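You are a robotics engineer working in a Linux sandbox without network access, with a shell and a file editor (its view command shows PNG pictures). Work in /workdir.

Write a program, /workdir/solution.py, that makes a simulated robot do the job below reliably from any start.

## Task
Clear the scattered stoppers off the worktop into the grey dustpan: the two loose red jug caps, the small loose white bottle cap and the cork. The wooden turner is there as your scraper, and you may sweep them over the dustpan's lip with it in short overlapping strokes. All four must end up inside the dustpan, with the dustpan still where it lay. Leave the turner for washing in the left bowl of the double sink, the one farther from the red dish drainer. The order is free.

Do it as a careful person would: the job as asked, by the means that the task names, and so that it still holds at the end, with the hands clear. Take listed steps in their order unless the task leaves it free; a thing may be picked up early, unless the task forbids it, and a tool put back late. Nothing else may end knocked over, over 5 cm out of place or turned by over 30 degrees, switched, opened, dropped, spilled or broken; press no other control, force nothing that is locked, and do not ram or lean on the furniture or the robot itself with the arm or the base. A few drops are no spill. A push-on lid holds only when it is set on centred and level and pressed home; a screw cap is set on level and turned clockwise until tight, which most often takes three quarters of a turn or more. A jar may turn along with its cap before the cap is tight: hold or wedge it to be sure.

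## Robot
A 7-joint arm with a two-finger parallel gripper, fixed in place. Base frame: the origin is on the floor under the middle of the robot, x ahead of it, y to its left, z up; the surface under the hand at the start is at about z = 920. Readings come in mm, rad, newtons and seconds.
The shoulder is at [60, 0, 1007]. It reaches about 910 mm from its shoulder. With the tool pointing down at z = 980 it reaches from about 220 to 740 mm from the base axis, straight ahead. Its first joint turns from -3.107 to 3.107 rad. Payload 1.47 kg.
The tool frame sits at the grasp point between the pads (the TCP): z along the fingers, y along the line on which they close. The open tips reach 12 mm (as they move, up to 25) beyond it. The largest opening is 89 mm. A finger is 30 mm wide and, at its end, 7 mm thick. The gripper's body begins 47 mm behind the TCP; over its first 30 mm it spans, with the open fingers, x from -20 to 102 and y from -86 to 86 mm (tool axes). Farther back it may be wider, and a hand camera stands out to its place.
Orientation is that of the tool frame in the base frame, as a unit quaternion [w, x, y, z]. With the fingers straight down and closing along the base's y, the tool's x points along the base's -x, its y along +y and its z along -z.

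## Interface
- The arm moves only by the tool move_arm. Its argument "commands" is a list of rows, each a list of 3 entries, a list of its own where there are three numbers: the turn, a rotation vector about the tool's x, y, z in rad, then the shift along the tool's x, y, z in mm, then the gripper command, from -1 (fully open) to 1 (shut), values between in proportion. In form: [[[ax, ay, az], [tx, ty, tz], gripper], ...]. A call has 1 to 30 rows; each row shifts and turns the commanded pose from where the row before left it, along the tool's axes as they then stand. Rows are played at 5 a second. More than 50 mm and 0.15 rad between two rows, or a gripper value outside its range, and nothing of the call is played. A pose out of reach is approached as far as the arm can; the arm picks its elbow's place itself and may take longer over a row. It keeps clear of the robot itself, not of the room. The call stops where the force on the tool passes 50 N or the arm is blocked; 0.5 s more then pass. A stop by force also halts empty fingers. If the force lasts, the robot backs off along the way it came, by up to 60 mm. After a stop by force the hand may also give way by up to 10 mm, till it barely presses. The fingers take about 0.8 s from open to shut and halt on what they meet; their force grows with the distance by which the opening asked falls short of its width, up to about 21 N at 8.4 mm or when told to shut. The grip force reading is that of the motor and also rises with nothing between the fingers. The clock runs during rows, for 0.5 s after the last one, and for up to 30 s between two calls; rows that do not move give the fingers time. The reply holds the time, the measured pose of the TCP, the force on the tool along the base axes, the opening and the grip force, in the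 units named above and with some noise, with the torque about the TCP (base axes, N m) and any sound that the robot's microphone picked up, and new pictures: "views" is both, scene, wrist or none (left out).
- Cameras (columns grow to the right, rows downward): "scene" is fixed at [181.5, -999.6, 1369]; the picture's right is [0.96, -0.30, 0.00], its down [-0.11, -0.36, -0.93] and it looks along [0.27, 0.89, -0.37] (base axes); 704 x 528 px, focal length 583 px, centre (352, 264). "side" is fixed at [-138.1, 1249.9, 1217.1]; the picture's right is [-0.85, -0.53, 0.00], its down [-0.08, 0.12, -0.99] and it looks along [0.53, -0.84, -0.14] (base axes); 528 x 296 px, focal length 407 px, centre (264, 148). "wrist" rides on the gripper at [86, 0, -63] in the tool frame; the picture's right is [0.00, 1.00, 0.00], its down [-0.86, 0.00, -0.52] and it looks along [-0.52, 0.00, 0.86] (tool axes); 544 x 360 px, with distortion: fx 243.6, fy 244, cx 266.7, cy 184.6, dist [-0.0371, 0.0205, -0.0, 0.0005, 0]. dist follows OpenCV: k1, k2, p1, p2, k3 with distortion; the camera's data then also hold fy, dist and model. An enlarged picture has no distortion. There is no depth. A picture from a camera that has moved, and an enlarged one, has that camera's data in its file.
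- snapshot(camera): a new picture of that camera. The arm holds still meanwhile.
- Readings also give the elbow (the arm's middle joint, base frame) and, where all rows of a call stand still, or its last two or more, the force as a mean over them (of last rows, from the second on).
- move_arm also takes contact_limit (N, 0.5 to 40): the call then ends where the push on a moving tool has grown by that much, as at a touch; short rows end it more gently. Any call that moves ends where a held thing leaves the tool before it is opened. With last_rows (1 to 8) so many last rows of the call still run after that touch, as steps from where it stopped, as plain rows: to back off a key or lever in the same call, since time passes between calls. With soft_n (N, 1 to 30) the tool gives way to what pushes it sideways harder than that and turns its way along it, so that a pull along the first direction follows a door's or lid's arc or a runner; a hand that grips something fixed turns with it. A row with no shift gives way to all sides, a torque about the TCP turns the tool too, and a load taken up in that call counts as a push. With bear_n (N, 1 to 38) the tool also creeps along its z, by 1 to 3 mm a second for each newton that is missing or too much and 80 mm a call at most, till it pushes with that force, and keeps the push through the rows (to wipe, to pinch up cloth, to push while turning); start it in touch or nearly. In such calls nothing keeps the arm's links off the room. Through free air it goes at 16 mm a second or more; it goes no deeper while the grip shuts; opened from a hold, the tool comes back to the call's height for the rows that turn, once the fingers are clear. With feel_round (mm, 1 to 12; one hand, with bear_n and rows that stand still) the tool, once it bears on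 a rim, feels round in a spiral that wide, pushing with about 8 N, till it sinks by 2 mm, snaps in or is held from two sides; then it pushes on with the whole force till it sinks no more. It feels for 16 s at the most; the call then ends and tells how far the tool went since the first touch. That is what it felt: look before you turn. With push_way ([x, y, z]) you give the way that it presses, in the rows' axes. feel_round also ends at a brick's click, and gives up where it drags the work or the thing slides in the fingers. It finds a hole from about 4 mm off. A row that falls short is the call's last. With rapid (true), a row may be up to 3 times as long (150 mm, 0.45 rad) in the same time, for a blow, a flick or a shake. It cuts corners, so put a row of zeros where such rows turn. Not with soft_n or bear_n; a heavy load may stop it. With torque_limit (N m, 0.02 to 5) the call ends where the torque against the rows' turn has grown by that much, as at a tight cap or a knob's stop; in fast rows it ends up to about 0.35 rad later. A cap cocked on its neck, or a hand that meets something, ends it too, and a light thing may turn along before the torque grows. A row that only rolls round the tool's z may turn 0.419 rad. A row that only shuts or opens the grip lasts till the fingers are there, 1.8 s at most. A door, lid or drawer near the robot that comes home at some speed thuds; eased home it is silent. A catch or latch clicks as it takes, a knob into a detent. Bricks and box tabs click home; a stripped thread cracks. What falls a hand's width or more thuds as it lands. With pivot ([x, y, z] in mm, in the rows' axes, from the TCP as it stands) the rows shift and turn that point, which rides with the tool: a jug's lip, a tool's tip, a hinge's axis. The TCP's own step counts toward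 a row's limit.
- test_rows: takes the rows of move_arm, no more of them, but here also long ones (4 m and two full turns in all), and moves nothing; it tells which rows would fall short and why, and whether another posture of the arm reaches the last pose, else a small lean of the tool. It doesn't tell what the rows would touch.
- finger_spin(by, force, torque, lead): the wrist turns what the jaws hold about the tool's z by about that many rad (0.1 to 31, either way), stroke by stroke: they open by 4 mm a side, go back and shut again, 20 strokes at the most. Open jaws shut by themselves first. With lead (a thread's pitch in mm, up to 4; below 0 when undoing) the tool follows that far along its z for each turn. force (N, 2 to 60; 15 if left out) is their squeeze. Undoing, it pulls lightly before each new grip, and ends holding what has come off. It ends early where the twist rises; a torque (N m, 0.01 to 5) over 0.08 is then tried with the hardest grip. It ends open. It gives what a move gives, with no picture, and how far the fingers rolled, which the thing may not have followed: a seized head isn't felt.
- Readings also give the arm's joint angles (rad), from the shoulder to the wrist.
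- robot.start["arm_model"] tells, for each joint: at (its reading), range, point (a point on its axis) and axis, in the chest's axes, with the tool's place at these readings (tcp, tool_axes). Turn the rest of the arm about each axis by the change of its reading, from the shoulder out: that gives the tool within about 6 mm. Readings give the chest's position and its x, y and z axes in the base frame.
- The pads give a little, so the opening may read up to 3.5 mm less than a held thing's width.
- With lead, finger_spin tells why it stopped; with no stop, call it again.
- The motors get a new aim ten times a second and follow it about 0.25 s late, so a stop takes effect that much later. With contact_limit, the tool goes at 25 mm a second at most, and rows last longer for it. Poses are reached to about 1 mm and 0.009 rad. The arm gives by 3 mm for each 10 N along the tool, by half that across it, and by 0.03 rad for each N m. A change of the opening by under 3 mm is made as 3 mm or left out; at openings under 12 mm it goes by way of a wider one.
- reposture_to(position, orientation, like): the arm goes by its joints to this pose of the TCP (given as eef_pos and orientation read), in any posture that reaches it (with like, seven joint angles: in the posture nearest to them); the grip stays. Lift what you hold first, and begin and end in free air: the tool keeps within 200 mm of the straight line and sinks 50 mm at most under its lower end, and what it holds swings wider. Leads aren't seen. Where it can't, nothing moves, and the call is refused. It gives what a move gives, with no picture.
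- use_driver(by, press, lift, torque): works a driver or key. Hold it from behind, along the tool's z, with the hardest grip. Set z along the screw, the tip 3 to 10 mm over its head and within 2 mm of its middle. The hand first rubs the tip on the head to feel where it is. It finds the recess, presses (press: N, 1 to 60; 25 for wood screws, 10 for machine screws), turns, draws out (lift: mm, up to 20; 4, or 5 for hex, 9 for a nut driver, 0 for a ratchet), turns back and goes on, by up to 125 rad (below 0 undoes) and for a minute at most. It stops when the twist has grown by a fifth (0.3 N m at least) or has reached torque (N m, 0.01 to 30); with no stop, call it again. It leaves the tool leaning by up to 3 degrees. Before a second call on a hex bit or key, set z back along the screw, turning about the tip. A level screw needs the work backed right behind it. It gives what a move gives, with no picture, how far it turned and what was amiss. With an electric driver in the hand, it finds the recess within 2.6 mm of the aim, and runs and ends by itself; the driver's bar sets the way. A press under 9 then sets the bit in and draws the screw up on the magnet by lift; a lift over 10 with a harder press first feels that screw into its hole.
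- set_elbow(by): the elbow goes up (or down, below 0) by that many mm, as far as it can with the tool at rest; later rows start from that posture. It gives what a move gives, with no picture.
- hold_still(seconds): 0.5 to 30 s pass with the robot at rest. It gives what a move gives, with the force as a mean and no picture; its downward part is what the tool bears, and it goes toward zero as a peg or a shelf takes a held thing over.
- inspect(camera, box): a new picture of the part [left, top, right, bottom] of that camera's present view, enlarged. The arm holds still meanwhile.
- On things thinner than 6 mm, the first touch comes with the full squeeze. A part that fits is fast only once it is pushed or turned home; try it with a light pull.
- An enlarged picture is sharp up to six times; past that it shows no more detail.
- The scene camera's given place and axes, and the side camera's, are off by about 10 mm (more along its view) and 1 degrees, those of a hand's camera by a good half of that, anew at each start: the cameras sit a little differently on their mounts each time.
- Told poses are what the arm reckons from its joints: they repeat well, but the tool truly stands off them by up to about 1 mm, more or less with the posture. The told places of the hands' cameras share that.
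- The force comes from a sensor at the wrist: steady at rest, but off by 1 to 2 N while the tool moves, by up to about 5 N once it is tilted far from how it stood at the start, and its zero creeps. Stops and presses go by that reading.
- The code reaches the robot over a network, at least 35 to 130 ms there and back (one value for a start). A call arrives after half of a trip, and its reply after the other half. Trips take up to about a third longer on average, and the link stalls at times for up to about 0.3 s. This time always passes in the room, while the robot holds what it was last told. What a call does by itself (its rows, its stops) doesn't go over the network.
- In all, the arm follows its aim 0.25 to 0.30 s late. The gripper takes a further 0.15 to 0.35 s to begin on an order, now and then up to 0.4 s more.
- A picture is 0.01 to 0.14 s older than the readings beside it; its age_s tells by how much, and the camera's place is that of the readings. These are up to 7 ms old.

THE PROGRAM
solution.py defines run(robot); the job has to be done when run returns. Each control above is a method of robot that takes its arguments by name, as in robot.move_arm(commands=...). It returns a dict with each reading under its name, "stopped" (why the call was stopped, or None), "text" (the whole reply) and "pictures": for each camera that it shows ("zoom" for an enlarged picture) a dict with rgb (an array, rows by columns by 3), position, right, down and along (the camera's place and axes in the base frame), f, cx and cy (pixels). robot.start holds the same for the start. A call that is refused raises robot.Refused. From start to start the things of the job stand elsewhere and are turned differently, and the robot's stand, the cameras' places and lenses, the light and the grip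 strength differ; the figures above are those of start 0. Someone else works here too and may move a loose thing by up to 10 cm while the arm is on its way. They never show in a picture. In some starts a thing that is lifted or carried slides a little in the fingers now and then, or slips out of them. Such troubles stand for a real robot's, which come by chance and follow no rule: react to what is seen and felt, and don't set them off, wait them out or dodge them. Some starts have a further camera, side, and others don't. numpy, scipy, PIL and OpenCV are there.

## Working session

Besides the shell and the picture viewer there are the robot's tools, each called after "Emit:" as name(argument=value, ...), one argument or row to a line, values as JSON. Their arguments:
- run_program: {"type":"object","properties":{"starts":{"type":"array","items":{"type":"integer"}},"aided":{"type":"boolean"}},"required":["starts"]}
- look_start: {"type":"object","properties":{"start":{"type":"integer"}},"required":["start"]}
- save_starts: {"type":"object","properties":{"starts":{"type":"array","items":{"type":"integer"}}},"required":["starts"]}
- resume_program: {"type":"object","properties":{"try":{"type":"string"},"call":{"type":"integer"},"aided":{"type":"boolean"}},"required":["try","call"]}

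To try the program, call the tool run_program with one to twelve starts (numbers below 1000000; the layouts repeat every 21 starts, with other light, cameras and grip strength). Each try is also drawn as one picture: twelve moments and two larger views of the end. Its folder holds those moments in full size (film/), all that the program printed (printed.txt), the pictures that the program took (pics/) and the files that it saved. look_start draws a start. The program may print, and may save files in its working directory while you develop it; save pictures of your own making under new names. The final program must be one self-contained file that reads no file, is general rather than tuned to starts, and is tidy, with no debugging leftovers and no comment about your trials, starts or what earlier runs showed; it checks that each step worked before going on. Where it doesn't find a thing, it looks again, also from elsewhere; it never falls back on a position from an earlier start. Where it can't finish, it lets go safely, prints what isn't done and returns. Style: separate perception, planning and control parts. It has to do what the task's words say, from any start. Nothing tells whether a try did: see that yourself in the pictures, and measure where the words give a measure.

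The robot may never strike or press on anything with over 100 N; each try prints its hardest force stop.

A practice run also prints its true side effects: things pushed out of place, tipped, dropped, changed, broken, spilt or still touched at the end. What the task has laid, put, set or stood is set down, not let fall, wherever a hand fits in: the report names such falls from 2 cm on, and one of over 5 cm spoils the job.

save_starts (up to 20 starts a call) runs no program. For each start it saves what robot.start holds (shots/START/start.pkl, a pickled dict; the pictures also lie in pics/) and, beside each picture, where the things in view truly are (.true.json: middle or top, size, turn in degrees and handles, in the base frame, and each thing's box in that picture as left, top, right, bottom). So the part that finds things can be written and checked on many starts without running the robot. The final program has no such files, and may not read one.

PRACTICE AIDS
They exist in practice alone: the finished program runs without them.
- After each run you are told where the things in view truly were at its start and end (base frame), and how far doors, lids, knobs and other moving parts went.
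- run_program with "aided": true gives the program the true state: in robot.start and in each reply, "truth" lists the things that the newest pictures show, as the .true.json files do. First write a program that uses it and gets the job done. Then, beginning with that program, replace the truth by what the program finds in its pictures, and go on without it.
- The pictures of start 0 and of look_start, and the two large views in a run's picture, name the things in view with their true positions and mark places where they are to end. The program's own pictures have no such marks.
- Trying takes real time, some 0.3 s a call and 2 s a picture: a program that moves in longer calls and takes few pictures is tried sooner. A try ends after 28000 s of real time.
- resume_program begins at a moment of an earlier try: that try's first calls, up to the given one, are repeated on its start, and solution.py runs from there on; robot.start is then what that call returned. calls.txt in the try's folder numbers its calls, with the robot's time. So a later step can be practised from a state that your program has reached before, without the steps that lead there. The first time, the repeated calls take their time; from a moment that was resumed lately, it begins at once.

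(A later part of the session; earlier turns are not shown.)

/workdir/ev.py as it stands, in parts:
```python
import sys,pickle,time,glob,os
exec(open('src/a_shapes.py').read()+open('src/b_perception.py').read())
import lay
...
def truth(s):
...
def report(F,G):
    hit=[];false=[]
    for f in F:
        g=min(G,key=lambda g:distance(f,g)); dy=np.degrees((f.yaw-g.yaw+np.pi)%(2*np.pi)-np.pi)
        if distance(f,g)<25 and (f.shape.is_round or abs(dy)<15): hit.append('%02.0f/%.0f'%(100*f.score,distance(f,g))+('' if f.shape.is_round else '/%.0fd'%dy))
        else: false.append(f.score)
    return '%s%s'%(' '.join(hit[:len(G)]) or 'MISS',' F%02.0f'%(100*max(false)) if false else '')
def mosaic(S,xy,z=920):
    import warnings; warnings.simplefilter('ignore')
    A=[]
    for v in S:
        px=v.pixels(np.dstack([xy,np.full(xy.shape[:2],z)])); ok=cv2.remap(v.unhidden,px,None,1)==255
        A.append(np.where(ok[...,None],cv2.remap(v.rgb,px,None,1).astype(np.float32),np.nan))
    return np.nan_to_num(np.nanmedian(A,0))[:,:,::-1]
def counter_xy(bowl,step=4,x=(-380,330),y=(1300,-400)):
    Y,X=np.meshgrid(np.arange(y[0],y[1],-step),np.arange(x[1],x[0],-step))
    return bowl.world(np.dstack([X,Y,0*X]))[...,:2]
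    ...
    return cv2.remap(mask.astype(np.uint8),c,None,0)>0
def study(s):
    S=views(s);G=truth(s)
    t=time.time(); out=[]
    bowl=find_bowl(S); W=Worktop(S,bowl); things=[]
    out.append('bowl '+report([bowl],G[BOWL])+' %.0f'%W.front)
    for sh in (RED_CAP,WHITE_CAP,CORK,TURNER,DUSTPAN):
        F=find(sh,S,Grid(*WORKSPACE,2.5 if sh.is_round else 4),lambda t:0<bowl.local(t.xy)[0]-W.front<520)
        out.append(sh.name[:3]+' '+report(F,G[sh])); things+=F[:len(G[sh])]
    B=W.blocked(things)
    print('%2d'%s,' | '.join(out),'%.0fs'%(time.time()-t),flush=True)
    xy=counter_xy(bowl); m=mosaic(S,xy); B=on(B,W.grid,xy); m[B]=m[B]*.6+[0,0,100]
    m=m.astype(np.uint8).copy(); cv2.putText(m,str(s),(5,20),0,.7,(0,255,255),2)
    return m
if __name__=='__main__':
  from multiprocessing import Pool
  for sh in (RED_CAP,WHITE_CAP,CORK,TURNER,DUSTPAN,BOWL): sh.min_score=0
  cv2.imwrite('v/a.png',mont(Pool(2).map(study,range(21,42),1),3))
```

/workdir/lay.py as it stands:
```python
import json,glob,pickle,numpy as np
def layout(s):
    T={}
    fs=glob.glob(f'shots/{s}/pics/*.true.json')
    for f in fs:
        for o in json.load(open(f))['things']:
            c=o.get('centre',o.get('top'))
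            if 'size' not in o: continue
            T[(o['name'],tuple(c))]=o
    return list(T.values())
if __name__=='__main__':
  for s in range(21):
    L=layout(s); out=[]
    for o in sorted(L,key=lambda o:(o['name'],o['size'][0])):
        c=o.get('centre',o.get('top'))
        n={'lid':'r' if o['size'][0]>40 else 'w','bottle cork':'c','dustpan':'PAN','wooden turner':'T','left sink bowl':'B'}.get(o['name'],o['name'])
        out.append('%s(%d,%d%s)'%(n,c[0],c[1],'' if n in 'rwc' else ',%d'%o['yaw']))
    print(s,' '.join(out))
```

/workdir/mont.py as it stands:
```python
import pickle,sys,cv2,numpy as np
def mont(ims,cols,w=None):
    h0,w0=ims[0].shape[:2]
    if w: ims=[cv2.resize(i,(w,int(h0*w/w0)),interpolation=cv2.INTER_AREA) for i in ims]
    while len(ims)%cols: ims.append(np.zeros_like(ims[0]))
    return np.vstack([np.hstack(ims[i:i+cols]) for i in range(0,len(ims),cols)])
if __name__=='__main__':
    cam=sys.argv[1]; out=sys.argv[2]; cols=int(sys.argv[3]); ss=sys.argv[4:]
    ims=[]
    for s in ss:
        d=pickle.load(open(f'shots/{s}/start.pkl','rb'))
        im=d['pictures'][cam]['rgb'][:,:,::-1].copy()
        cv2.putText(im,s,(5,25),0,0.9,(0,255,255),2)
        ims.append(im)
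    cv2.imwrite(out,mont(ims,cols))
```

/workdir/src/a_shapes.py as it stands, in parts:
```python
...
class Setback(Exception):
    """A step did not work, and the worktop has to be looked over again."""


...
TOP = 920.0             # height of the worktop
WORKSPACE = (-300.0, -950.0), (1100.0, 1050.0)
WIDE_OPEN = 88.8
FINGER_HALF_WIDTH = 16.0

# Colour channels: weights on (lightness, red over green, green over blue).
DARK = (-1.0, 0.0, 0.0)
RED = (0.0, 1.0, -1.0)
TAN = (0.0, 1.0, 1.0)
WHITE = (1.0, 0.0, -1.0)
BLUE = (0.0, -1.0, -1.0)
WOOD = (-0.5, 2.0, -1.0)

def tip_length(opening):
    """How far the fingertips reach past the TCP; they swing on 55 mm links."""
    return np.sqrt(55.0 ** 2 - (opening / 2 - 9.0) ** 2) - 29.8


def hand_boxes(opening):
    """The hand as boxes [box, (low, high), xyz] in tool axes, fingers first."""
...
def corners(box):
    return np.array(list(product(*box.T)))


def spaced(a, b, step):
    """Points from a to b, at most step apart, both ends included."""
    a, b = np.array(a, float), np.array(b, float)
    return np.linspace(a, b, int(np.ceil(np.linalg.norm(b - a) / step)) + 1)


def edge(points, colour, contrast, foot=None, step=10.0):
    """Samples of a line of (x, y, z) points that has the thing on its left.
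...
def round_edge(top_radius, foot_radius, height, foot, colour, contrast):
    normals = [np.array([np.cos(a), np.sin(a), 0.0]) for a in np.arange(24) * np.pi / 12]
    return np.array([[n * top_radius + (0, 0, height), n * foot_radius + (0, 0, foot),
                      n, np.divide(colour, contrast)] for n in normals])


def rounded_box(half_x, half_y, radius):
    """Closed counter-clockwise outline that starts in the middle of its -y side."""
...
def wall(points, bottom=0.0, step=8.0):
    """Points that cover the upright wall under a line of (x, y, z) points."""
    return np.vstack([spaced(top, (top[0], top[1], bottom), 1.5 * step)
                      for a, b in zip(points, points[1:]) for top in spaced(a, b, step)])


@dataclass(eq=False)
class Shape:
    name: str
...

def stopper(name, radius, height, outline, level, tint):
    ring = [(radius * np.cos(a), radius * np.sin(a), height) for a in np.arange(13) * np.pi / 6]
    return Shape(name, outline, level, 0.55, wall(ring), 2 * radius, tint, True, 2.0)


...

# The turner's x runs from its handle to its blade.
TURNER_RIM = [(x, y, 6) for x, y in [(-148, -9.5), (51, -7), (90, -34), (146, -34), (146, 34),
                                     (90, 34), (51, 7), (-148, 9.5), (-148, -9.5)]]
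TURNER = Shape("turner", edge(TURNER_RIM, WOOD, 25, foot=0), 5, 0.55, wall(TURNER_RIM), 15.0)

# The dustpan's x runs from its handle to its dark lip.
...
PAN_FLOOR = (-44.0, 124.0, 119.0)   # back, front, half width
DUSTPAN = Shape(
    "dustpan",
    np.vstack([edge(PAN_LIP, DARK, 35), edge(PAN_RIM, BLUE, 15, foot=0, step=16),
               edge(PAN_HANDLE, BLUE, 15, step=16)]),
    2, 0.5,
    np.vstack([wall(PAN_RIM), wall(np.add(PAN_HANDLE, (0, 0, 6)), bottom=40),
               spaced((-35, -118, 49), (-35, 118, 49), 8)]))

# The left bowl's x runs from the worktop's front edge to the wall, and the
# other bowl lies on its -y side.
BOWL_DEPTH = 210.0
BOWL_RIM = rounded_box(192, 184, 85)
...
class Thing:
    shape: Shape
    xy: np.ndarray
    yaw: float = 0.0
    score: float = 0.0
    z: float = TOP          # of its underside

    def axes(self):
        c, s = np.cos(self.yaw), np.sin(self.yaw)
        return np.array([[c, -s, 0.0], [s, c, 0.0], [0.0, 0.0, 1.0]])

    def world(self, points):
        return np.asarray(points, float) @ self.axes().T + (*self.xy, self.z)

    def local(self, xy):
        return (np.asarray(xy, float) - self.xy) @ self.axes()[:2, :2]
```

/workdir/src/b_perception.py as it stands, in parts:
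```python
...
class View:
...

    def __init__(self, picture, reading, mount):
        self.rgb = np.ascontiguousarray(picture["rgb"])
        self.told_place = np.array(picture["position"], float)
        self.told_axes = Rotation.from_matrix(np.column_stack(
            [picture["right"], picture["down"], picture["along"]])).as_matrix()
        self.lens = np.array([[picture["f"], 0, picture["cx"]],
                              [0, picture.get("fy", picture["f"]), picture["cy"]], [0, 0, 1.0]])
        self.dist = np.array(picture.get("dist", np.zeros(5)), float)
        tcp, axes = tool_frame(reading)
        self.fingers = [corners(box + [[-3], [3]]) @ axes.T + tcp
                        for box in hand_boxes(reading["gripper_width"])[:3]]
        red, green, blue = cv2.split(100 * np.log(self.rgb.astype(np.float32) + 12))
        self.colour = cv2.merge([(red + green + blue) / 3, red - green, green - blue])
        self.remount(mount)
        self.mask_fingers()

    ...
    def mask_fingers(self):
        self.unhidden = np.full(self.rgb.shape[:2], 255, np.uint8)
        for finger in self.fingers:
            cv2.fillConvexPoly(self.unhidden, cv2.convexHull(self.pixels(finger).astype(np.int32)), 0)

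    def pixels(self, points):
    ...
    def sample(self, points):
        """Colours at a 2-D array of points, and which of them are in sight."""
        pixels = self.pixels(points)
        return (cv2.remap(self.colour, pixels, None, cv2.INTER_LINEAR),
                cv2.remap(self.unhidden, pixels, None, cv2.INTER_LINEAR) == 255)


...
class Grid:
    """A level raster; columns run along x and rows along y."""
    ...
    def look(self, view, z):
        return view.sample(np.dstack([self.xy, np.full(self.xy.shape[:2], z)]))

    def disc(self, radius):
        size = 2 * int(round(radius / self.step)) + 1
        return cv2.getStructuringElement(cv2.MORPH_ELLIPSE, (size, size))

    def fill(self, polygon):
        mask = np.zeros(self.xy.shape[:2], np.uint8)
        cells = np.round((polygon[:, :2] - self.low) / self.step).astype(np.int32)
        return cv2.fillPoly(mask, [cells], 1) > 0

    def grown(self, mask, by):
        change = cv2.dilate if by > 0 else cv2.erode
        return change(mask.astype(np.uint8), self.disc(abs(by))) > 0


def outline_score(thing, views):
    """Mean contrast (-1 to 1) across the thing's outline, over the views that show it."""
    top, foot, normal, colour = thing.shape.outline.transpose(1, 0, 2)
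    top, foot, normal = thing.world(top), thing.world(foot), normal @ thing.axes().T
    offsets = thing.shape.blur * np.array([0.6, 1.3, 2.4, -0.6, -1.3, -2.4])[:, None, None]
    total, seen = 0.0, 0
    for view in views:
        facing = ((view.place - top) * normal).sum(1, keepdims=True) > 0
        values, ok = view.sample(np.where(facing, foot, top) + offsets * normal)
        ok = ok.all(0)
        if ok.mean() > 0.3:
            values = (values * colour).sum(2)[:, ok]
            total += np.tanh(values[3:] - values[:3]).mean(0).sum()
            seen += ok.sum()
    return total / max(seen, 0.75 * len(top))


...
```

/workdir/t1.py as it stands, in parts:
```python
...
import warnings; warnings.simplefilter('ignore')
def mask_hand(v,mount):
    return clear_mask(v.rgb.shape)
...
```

View /workdir/v/a.png

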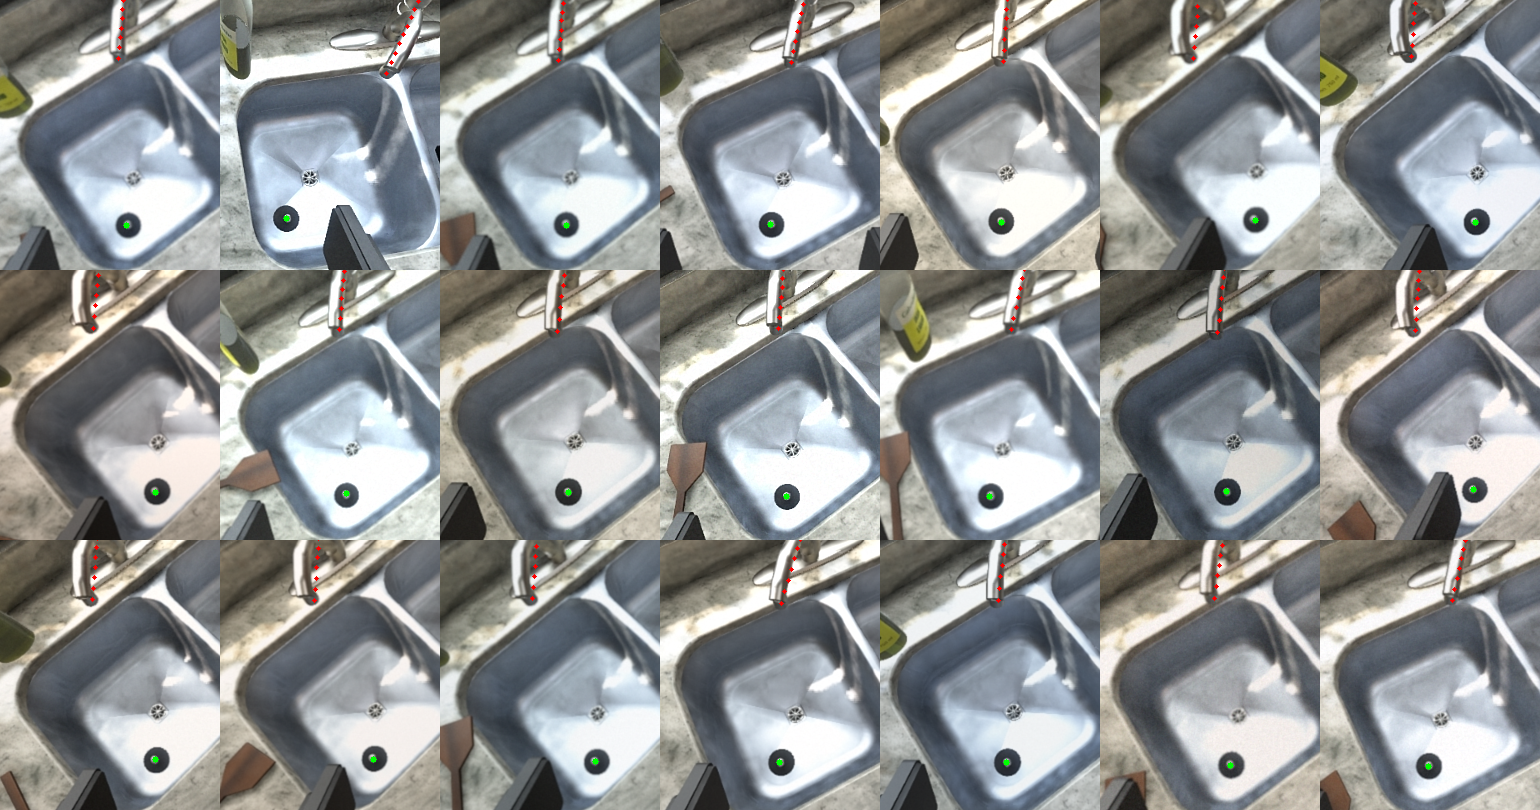

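```bash
cd /workdir && python3 - <<'E'
s=open('src/a_shapes.py').read()
s=s.replace('''    """A step did not work, and the worktop has to be looked over again."""''','''    """A step did not work out and has to be thought over again."""''')
s=s.replace('''WIDE_OPEN = 88.8
FINGER_HALF_WIDTH = 16.0
''','''BACK_STRIP = 545.0      # from the front edge to the things that stand along the wall
TALL = 300.0            # taken as the height of whatever else stands on the worktop
WIDE_OPEN = 88.8
''')
s=s.replace('''def tip_length(opening):
    """How far the fingertips reach past the TCP; they swing on 55 mm links."""
    return np.sqrt(55.0 ** 2 - (opening / 2 - 9.0) ** 2) - 29.8
''','''def tip_depth(opening, lean=0.0):
    """How far the fingers' lowest corner lies under the TCP; they swing on 55 mm links."""
    length = np.sqrt(55.0 ** 2 - (opening / 2 - 9.0) ** 2) - 29.8
    return length * np.cos(lean) + 15.0 * np.sin(lean)
''').replace('tip_length(opening)','tip_depth(opening)')
a=s.index('def stopper('); b=s.index('# The turner\'s x runs')
s=s[:a]+'''def disc(name, radius, height, outline, level, min_score, tint):
    ring = [(radius * np.cos(a), radius * np.sin(a), height) for a in np.arange(13) * np.pi / 6]
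    return Shape(name, outline, level, min_score, wall(ring), 2 * radius, tint, True, 2.0)


RED_CAP = disc("red cap", 22.3, 14, round_edge(22, 22, 14, 0, RED, 25), 9, 0.55,
               lambda light, red, yellow: red > 25 and yellow < 0.4 * red)
WHITE_CAP = disc("white cap", 16, 16, round_edge(15.5, 15.5, 16, 16, WHITE, 18), 16, 0.72,
                 lambda light, red, yellow: light > 480 and abs(red) < 8 and abs(yellow) < 10)
CORK = disc("cork", 12, 30, round_edge(9.7, 12, 30, 0, TAN, 18), 15, 0.5,
            lambda light, red, yellow: light > 420 and yellow > 20 and 0.35 < red / yellow < 1)
STOPPERS = {RED_CAP: 2, WHITE_CAP: 1, CORK: 1}
PLUG = disc("sink plug", 35, 20, round_edge(35, 35, 5, 0, DARK, 40), 5, 0.6,
            lambda light, red, yellow: light < 450)

'''+s[b:]
s=s.replace('''TURNER = Shape("turner", edge(TURNER_RIM, WOOD, 25, foot=0), 5, 0.55, wall(TURNER_RIM), 15.0)''','''TURNER = Shape("turner", edge(TURNER_RIM, WOOD, 25, foot=0), 5, 0.55, wall(TURNER_RIM), 15.0)
TO_MOVE = {**STOPPERS, TURNER: 1}''')
s=s.replace('''               spaced((-35, -118, 49), (-35, 118, 49), 8)]))
''','''               spaced((-35, -118, 49), (-35, 118, 49), 8)]),
    tint=lambda light, red, yellow: light < 535 and abs(red) < 10 and -14 < yellow < 9)
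''')
a=s.index('BOWL_DEPTH = '); b=s.index('@dataclass(eq=False)\nclass Thing')
s=s[:a]+'''BOWL_FLOOR = TOP - 210.0
BOWL_RIM = rounded_box(192, 184, 85)
SINK_RIM = np.vstack([[(192, -480, 0)], BOWL_RIM[7:19], [(-192, -480, 0)]]) - (0, 0, 30)
TAP = [(265, -216, 190), (80, -70, 190), (104, -40, 190), (289, -186, 190)]
BOWL = Shape(
    "left sink bowl", edge(SINK_RIM, BLUE, 10, foot=0, step=16), -15, 0.45,
    np.vstack([wall(rounded_box(180, 170, 75), bottom=BOWL_FLOOR - TOP, step=12),
               wall(rounded_box(230, 220, 95), bottom=-1, step=20), wall(TAP, bottom=85, step=12)]),
    blur=8.0)


'''+s[b:]
s=s.replace('''    score: float = 0.0
    z: float = TOP          # of its underside
''','''    z: float = TOP          # of its underside
    score: float = 0.0
    checked: bool = False   # seen from close by
''')
s+='''
    def solid(self):
        return self.world(self.shape.solid)


def distance(a, b):
    return float(np.linalg.norm(a.xy - b.xy))
'''
open('src/a_shapes.py','w').write(s)

s=open('src/b_perception.py').read()
s='\n\n'+s.lstrip('\n')
s=s.replace('def __init__(self, picture, reading, mount):','def __init__(self, picture, reading, mount, load=None):')
s=s.replace('''        self.fingers = [corners(box + [[-3], [3]]) @ axes.T + tcp
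                        for box in hand_boxes(reading["gripper_width"])[:3]]
''','''        parts = [corners(box + [[-3], [3]]) for box in hand_boxes(reading["gripper_width"])[:3]]
        self.in_front = [part @ axes.T + tcp for part in parts + ([] if load is None else [load])]
''')
s=s.replace('''        for finger in self.fingers:
            cv2.fillConvexPoly(self.unhidden, cv2.convexHull(self.pixels(finger).astype(np.int32)), 0)''','''        for part in self.in_front:
            cv2.fillConvexPoly(self.unhidden, cv2.convexHull(self.pixels(part).astype(np.int32)), 0)''').replace('mask_fingers','mask_hand')
s=s.replace('''    def disc(self, radius):
        size = 2 * int(round(radius / self.step)) + 1
        return cv2.getStructuringElement(cv2.MORPH_ELLIPSE, (size, size))

    def fill(self, polygon):
        mask = np.zeros(self.xy.shape[:2], np.uint8)
        cells = np.round((polygon[:, :2] - self.low) / self.step).astype(np.int32)
        return cv2.fillPoly(mask, [cells], 1) > 0

    def grown(self, mask, by):
        change = cv2.dilate if by > 0 else cv2.erode
        return change(mask.astype(np.uint8), self.disc(abs(by))) > 0
''','''    def under(self, points):
        cells = np.round((points[:, :2] - self.low) / self.step).astype(np.int32)
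        return cv2.fillConvexPoly(np.zeros(self.xy.shape[:2], np.uint8), cv2.convexHull(cells), 1) > 0

    def grown(self, mask, by):
        size = 2 * int(round(abs(by) / self.step)) + 1
        change = cv2.dilate if by > 0 else cv2.erode
        return change(mask.astype(np.uint8), cv2.getStructuringElement(cv2.MORPH_ELLIPSE, (size, size))) > 0

    def patches(self, mask, radius):
        """The parts of the mask that have room for a disc."""
        return self.grown(self.grown(mask, -radius), radius)
''')
a=s.index('def outline_score('); 
s=s[:a]+'''def outline_score(thing, views, share=0.75):
    """Mean contrast (-1 to 1) across the thing's outline; less if under that share of it shows."""
    top, foot, normal, colour = thing.shape.outline.transpose(1, 0, 2)
    top, foot, normal = thing.world(top), thing.world(foot), normal @ thing.axes().T
    offsets = thing.shape.blur * np.array([0.6, 1.3, 2.4, -0.6, -1.3, -2.4])[:, None, None]
    total, seen = 0.0, 0
    for view in views:
        facing = ((view.place - top) * normal).sum(1, keepdims=True) > 0
        values, ok = view.sample(np.where(facing, foot, top) + offsets * normal)
        ok = ok.all(0)
        if ok.mean() > 0.25:
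            values = (values * colour).sum(2)[:, ok]
            total += np.tanh(values[3:] - values[:3]).mean(0).sum()
            seen += ok.sum()
    return total / max(seen, share * len(top))


def refine(thing, views, share=0.75):
    """The thing, moved to where its outline fits the views best."""
    reach = np.abs(thing.shape.outline[:, 0]).max()
    count = 2 if thing.shape.is_round else 3
    views = [view for view in views if outline_score(thing, [view]) != 0]

    def moved(by):
        return replace(thing, xy=thing.xy + by[:2], yaw=thing.yaw + by[2:].sum() / reach)

    fit = optimize.minimize(
        lambda by: -outline_score(moved(by), views, share), np.zeros(count), method="Nelder-Mead",
        options={"initial_simplex": 2 * thing.shape.blur * np.eye(count + 1, count, -1),
                 "xatol": 0.3, "fatol": 0.01})
    return replace(moved(fit.x), score=-fit.fun)


def edge_field(colour, blur, views, grid, z):
    """The mean over the views of the colour's slope along x and y, levelled off at 1."""
    total, seen = 0.0, 0.0
    for view in views:
        values, ok = grid.look(view, z)
        ok = grid.grown(ok, -2 * blur)
        smooth = cv2.GaussianBlur(values @ colour.astype(np.float32), (0, 0), blur / grid.step)
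        slope = np.array(np.gradient(smooth, grid.step / (3 * blur)))[::-1]
        total, seen = total + ok * slope / np.sqrt(1 + (slope ** 2).sum(0)), seen + ok
    return (total / np.maximum(seen, 1)).astype(np.float32)


def edge_votes(shape, views, grid, z):
    """For each cell, how well a flat outline there fits the colour edges, and at which yaw."""
    parts = [(shape.outline[(shape.outline[:, 3] == colour).all(1)],
              edge_field(colour, shape.blur, views, grid, z))
             for colour in np.unique(shape.outline[:, 3], axis=0)]
    half = int(np.linalg.norm(shape.outline[:, 0, :2], axis=1).max() / grid.step) + 2
    best, best_yaw = np.full(grid.xy.shape[:2], -np.inf), np.zeros(grid.xy.shape[:2])
    for yaw in np.radians(np.arange(-180, 180, 4)):
        axes, votes = Thing(shape, np.zeros(2), yaw).axes(), 0.0
        for outline, field in parts:
            columns, rows = np.round(outline[:, 0] @ axes.T / grid.step + half).astype(int).T[:2]
            for slope, inward in zip(field, -(outline[:, 2] @ axes.T).T):
                kernel = np.zeros((2 * half + 1, 2 * half + 1), np.float32)
                np.add.at(kernel, (rows, columns), inward)
                votes = votes + cv2.filter2D(slope, -1, kernel, borderType=cv2.BORDER_CONSTANT)
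        best_yaw[votes > best] = yaw
        best = np.maximum(best, votes)
    return best, best_yaw


def spot_votes(shape, views, grid, z):
    """For each cell, how much a spot of the shape's size and colour stands out there."""
    radius = shape.width / 2 / grid.step
    ring = np.round((1.3 * radius + 4 / grid.step) * shape.outline[::3, 2, :2]).astype(int)
    total, seen = 0.0, 0.0
    for view in views:
        values, ok = grid.look(view, z)
        ok = grid.grown(ok, -shape.width / 2)
        spot = cv2.GaussianBlur(values @ shape.outline[0, 3].astype(np.float32), (0, 0), 0.35 * radius)
        around = np.sort([np.roll(spot, shift, (0, 1)) for shift in ring], axis=0)[-2]
        total, seen = total + ok * np.tanh(np.maximum(spot - around, 0) / 2), seen + ok
    return total / np.maximum(seen, 1.0), np.zeros(grid.xy.shape[:2])


def has_own_colour(thing, views):
    """Whether the middle of the thing has the tint of its kind in a view that shows it."""
    middle = thing.world(thing.shape.outline[:, 0] * (0.4, 0.4, 0.0) + (0, 0, thing.shape.level))[None]
    return any(ok.mean() > 0.5 and thing.shape.tint(*np.median(values[ok], axis=0))
               for values, ok in (view.sample(middle) for view in views))


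def find(shape, views, area, allowed, z=TOP):
    """Things of that shape which the views show in the area (two corners), the best first."""
    grid = Grid(*area, min(6.0, 1.3 * shape.blur))
    votes, yaws = (spot_votes if shape.is_round else edge_votes)(shape, views, grid, z + shape.level)
    peaks = (votes == ndimage.maximum_filter(votes, int(24 / grid.step))) & (votes > 0.2 * votes.max())
    order = np.argsort(-votes[peaks])
    guesses = (Thing(shape, xy, yaw, z) for xy, yaw in zip(grid.xy[peaks][order], yaws[peaks][order]))
    likely = (guess for guess in guesses if allowed(guess) and has_own_colour(guess, views))
    fits = (refine(guess, views) for guess in islice(likely, 8))
    return distinct(sorted((fit for fit in fits if fit.score >= shape.min_score), key=lambda fit: -fit.score))


def distinct(things):
    """The things, less those that overlap an earlier one."""
    kept = []
    for thing in things:
        if all(distance(thing, other) > (20 if thing.shape.is_round else 200) for other in kept):
            kept.append(thing)
    return kept


def find_front(views, bowl):
    """The bowl's x of the worktop's front edge, where it gets dark toward the robot."""
    x, y = np.meshgrid(np.arange(bowl.local((0, 0))[0] + 100, -200, 2.0), np.arange(-300, 900, 10.0))
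    points = bowl.world(np.dstack([x, y, np.zeros_like(x)]))
    rise = 0.0
    for view in views:
        values, ok = view.sample(points)
        step = np.tanh((values[:, 4:, 0] - values[:, :-4, 0]) / 50)
        rise = rise + (step * (ok[:, 4:] & ok[:, :-4])).sum(0)
    return x[0, 2 + np.argmax(rise)]


def off_colour(views, grid, worktop):
    """Cells of the worktop whose hue is not the stone's, in the mean over the views."""
    total, seen = np.zeros(worktop.shape), np.zeros(worktop.shape)
    for view in views:
        values, ok = grid.look(view, TOP)
        ok = grid.grown(ok, -8) & worktop
        if ok.sum() > 300:
            hue = cv2.GaussianBlur(values[..., 2] - 1.6 * values[..., 1], (0, 0), 1.0)
            total, seen = total + ok * np.clip(hue - np.median(hue[ok]), -40, 40), seen + ok
    hue = total / np.maximum(seen, 1)
    return grid.patches(hue > 13, 12) | grid.patches(hue < -16, 45)


def in_plain_view(thing, view):
    steep = np.linalg.norm(view.place[:2] - thing.xy) < 0.6 * (view.place[2] - thing.z)
    return steep and view.sample(thing.world(thing.shape.solid * (1.4, 1.4, 1.0))[None])[1].all()


class Scene:
    """Where the things are.  For each shape all sightings are kept, the surest first."""

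    def __init__(self):
        self.bowl, self.front = None, 0.0
        self.sightings = {shape: [] for shape in (DUSTPAN, *TO_MOVE, PLUG)}
        self.clutter = np.zeros((0, 3))

    @property
    def pan(self):
        return next(iter(self.sightings[DUSTPAN]), None)

    def note(self, shape, things):
        merged = distinct(things + self.sightings[shape])
        self.sightings[shape] = sorted(merged, key=lambda thing: (thing.checked, thing.score), reverse=True)

    def forget(self, thing):
        self.sightings[thing.shape] = [other for other in self.sightings[thing.shape] if other is not thing]

    def depth(self, xy):
        return self.bowl.local(xy)[..., 0] - self.front

    def over_sink(self, xy):
        x, y = np.moveaxis(self.bowl.local(xy), -1, 0)
        return (np.abs(x) < 185) & (-600 < y) & (y < 175)

    def on_worktop(self, thing):
        return -15 < self.depth(thing.xy) < BACK_STRIP + 15 and not self.over_sink(thing.xy)

    def in_bowl(self, thing):
        return thing.z == BOWL_FLOOR and np.all(np.abs(self.bowl.local(thing.xy)) < 160)

    def in_pan(self, thing):
        (x, y), (back, front, side) = self.pan.local(thing.xy), PAN_FLOOR
        return back < x < front - thing.shape.width / 2 and abs(y) < side

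    def is_cleared(self, thing):
        return self.in_bowl(thing) if thing.shape is TURNER else self.pan is not None and self.in_pan(thing)

    def things(self):
        return [thing for shape, count in TO_MOVE.items() for thing in self.sightings[shape][:count]]

    def waiting(self):
        """The things that are still to be moved and have a known place to go to."""
        return [thing for thing in self.things()
                if not self.is_cleared(thing) and (thing.shape is TURNER or self.pan is not None)]

    def undone(self):
        """The shape of each thing that is not known to be where it belongs."""
        cleared = [thing.shape for thing in self.things() if self.is_cleared(thing)]
        return [shape for shape, count in TO_MOVE.items() for _ in range(count - cleared.count(shape))]

    def obstacles(self, but=None):
        things = [thing for known in self.sightings.values() for thing in known if thing is not but]
        return np.vstack([self.clutter] + [thing.solid() for thing in [self.bowl, *things] if thing])

    def survey(self, views):
        """Take in views of the whole worktop."""
        if self.bowl is None:
            bowls = find(BOWL, views, WORKSPACE, lambda bowl: bowl.local((0, 0))[0] < -250)
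            if not bowls:
                raise Setback("the sink was not seen")
            self.bowl, self.front = bowls[0], find_front(views, bowls[0])
        for shape in (DUSTPAN, *TO_MOVE):
            found = find(shape, views, WORKSPACE, self.on_worktop)
            if found and not shape.is_round:
                found, self.sightings[shape] = found[:1], []
            self.note(shape, found)
        for shape in (TURNER, PLUG):
            self.note(shape, find(shape, views, (self.bowl.xy - 350, self.bowl.xy + 350),
                                  self.in_bowl, BOWL_FLOOR)[:1])
        self.map_clutter(views)

    def map_clutter(self, views):
        """Fence off the strip along the wall and whatever else stands on the worktop."""
        grid = Grid(*WORKSPACE, 4.0)
        depth, taken = self.depth(grid.xy), np.zeros(grid.xy.shape[:2], bool)
        for thing in self.things() + self.sightings[DUSTPAN][:1]:
            taken |= grid.under(thing.solid())
        standing = off_colour(views, grid, (depth > 25) & (depth < BACK_STRIP + 100) & ~self.over_sink(grid.xy))
        blocked = grid.grown(standing & ~taken, 22) | (depth > BACK_STRIP) & ~grid.grown(taken, 30)
        fence = grid.xy[blocked & ~grid.grown(blocked, -4)]
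        fence = fence[np.unique(np.round(fence / 14), axis=0, return_index=True)[1]]
        self.clutter = np.array([(x, y, z) for x, y in fence for z in np.arange(TOP, TOP + TALL + 1, 20)])

    def review(self, view, subject):
        """Take in a close view of the subject and the stoppers by it; gives the subject as now seen."""
        area = subject.xy - 160, subject.xy + 160
        twins = [thing for thing in self.sightings[subject.shape] if thing is not subject]
        self.forget(subject)
        if not subject.shape.is_round:
            seen = [refine(subject, [view], share=0.4)]
            if seen[0].score < subject.shape.min_score:
                seen = find(subject.shape, [view], (subject.xy - 320, subject.xy + 320),
                            lambda thing: distance(thing, subject) < 160, subject.z)[:1]
            self.note(subject.shape, [replace(thing, checked=True) for thing in seen])
        for shape in STOPPERS if subject.z == TOP else ():
            for thing in self.sightings[shape]:
                if distance(thing, subject) < 130 and in_plain_view(thing, view):
                    self.forget(thing)
            self.note(shape, [replace(thing, checked=True) for thing in find(shape, [view], area, self.on_worktop)])
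        seen = [thing for thing in self.sightings[subject.shape] if all(distance(thing, twin) > 20 for twin in twins)]
        if not seen:
            raise Setback(f"the {subject.shape.name} is not where it was expected")
        return min(seen, key=lambda thing: distance(thing, subject))
'''
open('src/b_perception.py','w').write(s)

s=open('ev.py').read()
a=s.index('def study(')
s=s[:a]+'''def study(s):
    S=views(s);G=truth(s)
    t=time.time(); out=[]
    sc=Scene(); sc.survey(S); bowl=sc.bowl
    pickle.dump({'bowl':(bowl.xy,bowl.yaw),'front':sc.front,'clutter':sc.clutter,'s':{k.name:[(t.xy,t.yaw,t.z,t.score) for t in v] for k,v in sc.sightings.items()}},open(f'v/scene{s}.pkl','wb'))
    out.append('bowl '+report([bowl],G[BOWL]))
    G[PLUG]=[Thing(PLUG,G[BOWL][0].world((-100,92,0))[:2])]
    for sh,F in sc.sightings.items():
        out.append(sh.name[:3]+' '+report(F,G[sh]))
    print('%2d'%s,' | '.join(out),len(sc.clutter),'%.0fs'%(time.time()-t),flush=True)
    xy=counter_xy(bowl); m=mosaic(S,xy).astype(np.uint8).copy()
    for x,y in bowl.local(sc.clutter[::16,:2]): cv2.circle(m,(int((1300-y)/4),int((330-x)/4)),1,(0,0,255),-1)
    cv2.putText(m,str(s),(5,20),0,.7,(0,255,255),2)
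    return m
if __name__=='__main__':
  from multiprocessing import Pool
  cv2.imwrite('v/a.png',mont(Pool(2).map(study,range(21,42),1),3))
'''
open('ev.py','w').write(s)
E
export OMP_NUM_THREADS=1 OPENBLAS_NUM_THREADS=1; time python3 ev.py | sort
```

```text
21 bowl 71/5/-0d | dus 87/2/1d | red 92/2 90/1 | whi 90/2 | cor 84/2 | tur 94/1/0d | sin 63/5 2368 18s
22 bowl 74/9/0d | dus 84/4/0d | red 97/2 97/3 | whi 97/2 | cor 85/3 | tur 93/2/0d | sin 66/1 1920 20s
23 bowl 72/9/-0d | dus 84/2/-1d | red 89/2 85/3 | whi 92/3 | cor 83/2 | tur 92/2/0d | sin 62/2 2784 13s
24 bowl 85/7/-0d | dus 88/0/0d | red 91/1 90/0 | whi 95/1 | cor 90/1 | tur 91/1/0d | sin MISS 1712 19s
25 bowl 76/9/-0d | dus 86/3/1d | red 95/3 94/3 | whi 96/5 | cor 86/3 | tur 94/4/-0d | sin 69/5 2480 15s
26 bowl 79/6/0d | dus 81/3/-1d | red 93/2 90/2 | whi 93/3 | cor 84/3 | tur 91/3/-0d | sin MISS 1632 16s
27 bowl 78/6/0d | dus 92/2/1d | red 96/2 95/2 | whi 95/2 | cor 84/3 | tur 90/2/-0d | sin 63/2 1888 18s
28 bowl 78/4/0d | dus 89/2/-0d | red 94/1 92/1 | whi 96/2 | cor 82/2 | tur 92/1/-1d | sin MISS 1920 18s
29 bowl 71/9/-0d | dus 66/3/-0d | red 91/3 88/2 | whi 94/2 | cor 73/3 | tur 89/3/-0d | sin MISS 2336 17s
30 bowl 79/8/-0d | dus 80/4/-0d | red 94/1 90/1 | whi 92/1 | cor 93/2 | tur 89/1/0d | sin 72/2 2608 17s
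31 bowl 68/10/0d | dus 86/4/-0d | red 94/2 91/2 | whi 94/3 | cor 81/3 | tur 88/3/0d | sin 71/1 2320 15s
32 bowl 85/4/-0d | dus 81/1/-0d | red 88/1 88/2 | whi 93/1 | cor 86/2 | tur 90/1/-1d | sin MISS 1664 13s
33 bowl 73/9/-1d | dus 86/2/-0d | red 96/1 90/1 | whi 96/2 | cor 86/2 | tur 91/3/-1d | sin 75/1 2896 19s
34 bowl 78/8/-0d | dus 92/1/-0d | red 95/2 94/2 | whi 95/1 | cor 89/2 | tur 94/1/0d | sin MISS 1952 13s
35 bowl 80/8/-0d | dus 83/2/1d | red 96/2 94/1 | whi 97/1 | cor 87/2 | tur 96/1/-1d | sin MISS 1952 18s
36 bowl 82/6/0d | dus 85/3/1d | red 94/2 92/2 | whi 95/3 | cor 86/2 | tur 92/2/0d | sin MISS 1792 16s
37 bowl 79/8/0d | dus 84/2/-1d | red 94/2 92/2 | whi 96/1 | cor 88/1 | tur 88/3/0d | sin 61/2 2176 16s
38 bowl 83/7/-0d | dus 72/1/-0d | red 92/0 91/0 | whi 96/1 | cor 89/2 | tur 95/0/0d | sin 72/2 1984 20s
39 bowl 74/9/-1d | dus 87/2/0d | red 96/2 94/1 | whi 96/1 | cor 84/2 | tur 95/2/0d | sin 75/1 2400 15s
40 bowl 77/8/-1d | dus 87/2/1d | red 89/1 83/1 | whi 92/1 | cor 84/2 | tur 93/0/1d | sin 65/3 2400 20s
41 bowl 83/7/0d | dus 85/2/0d | red 89/2 83/2 | whi 94/3 | cor 77/3 | tur 92/2/-0d | sin MISS 2160 15s
real	3m2.135s
user	5m46.600s
sys	0m6.620s
```

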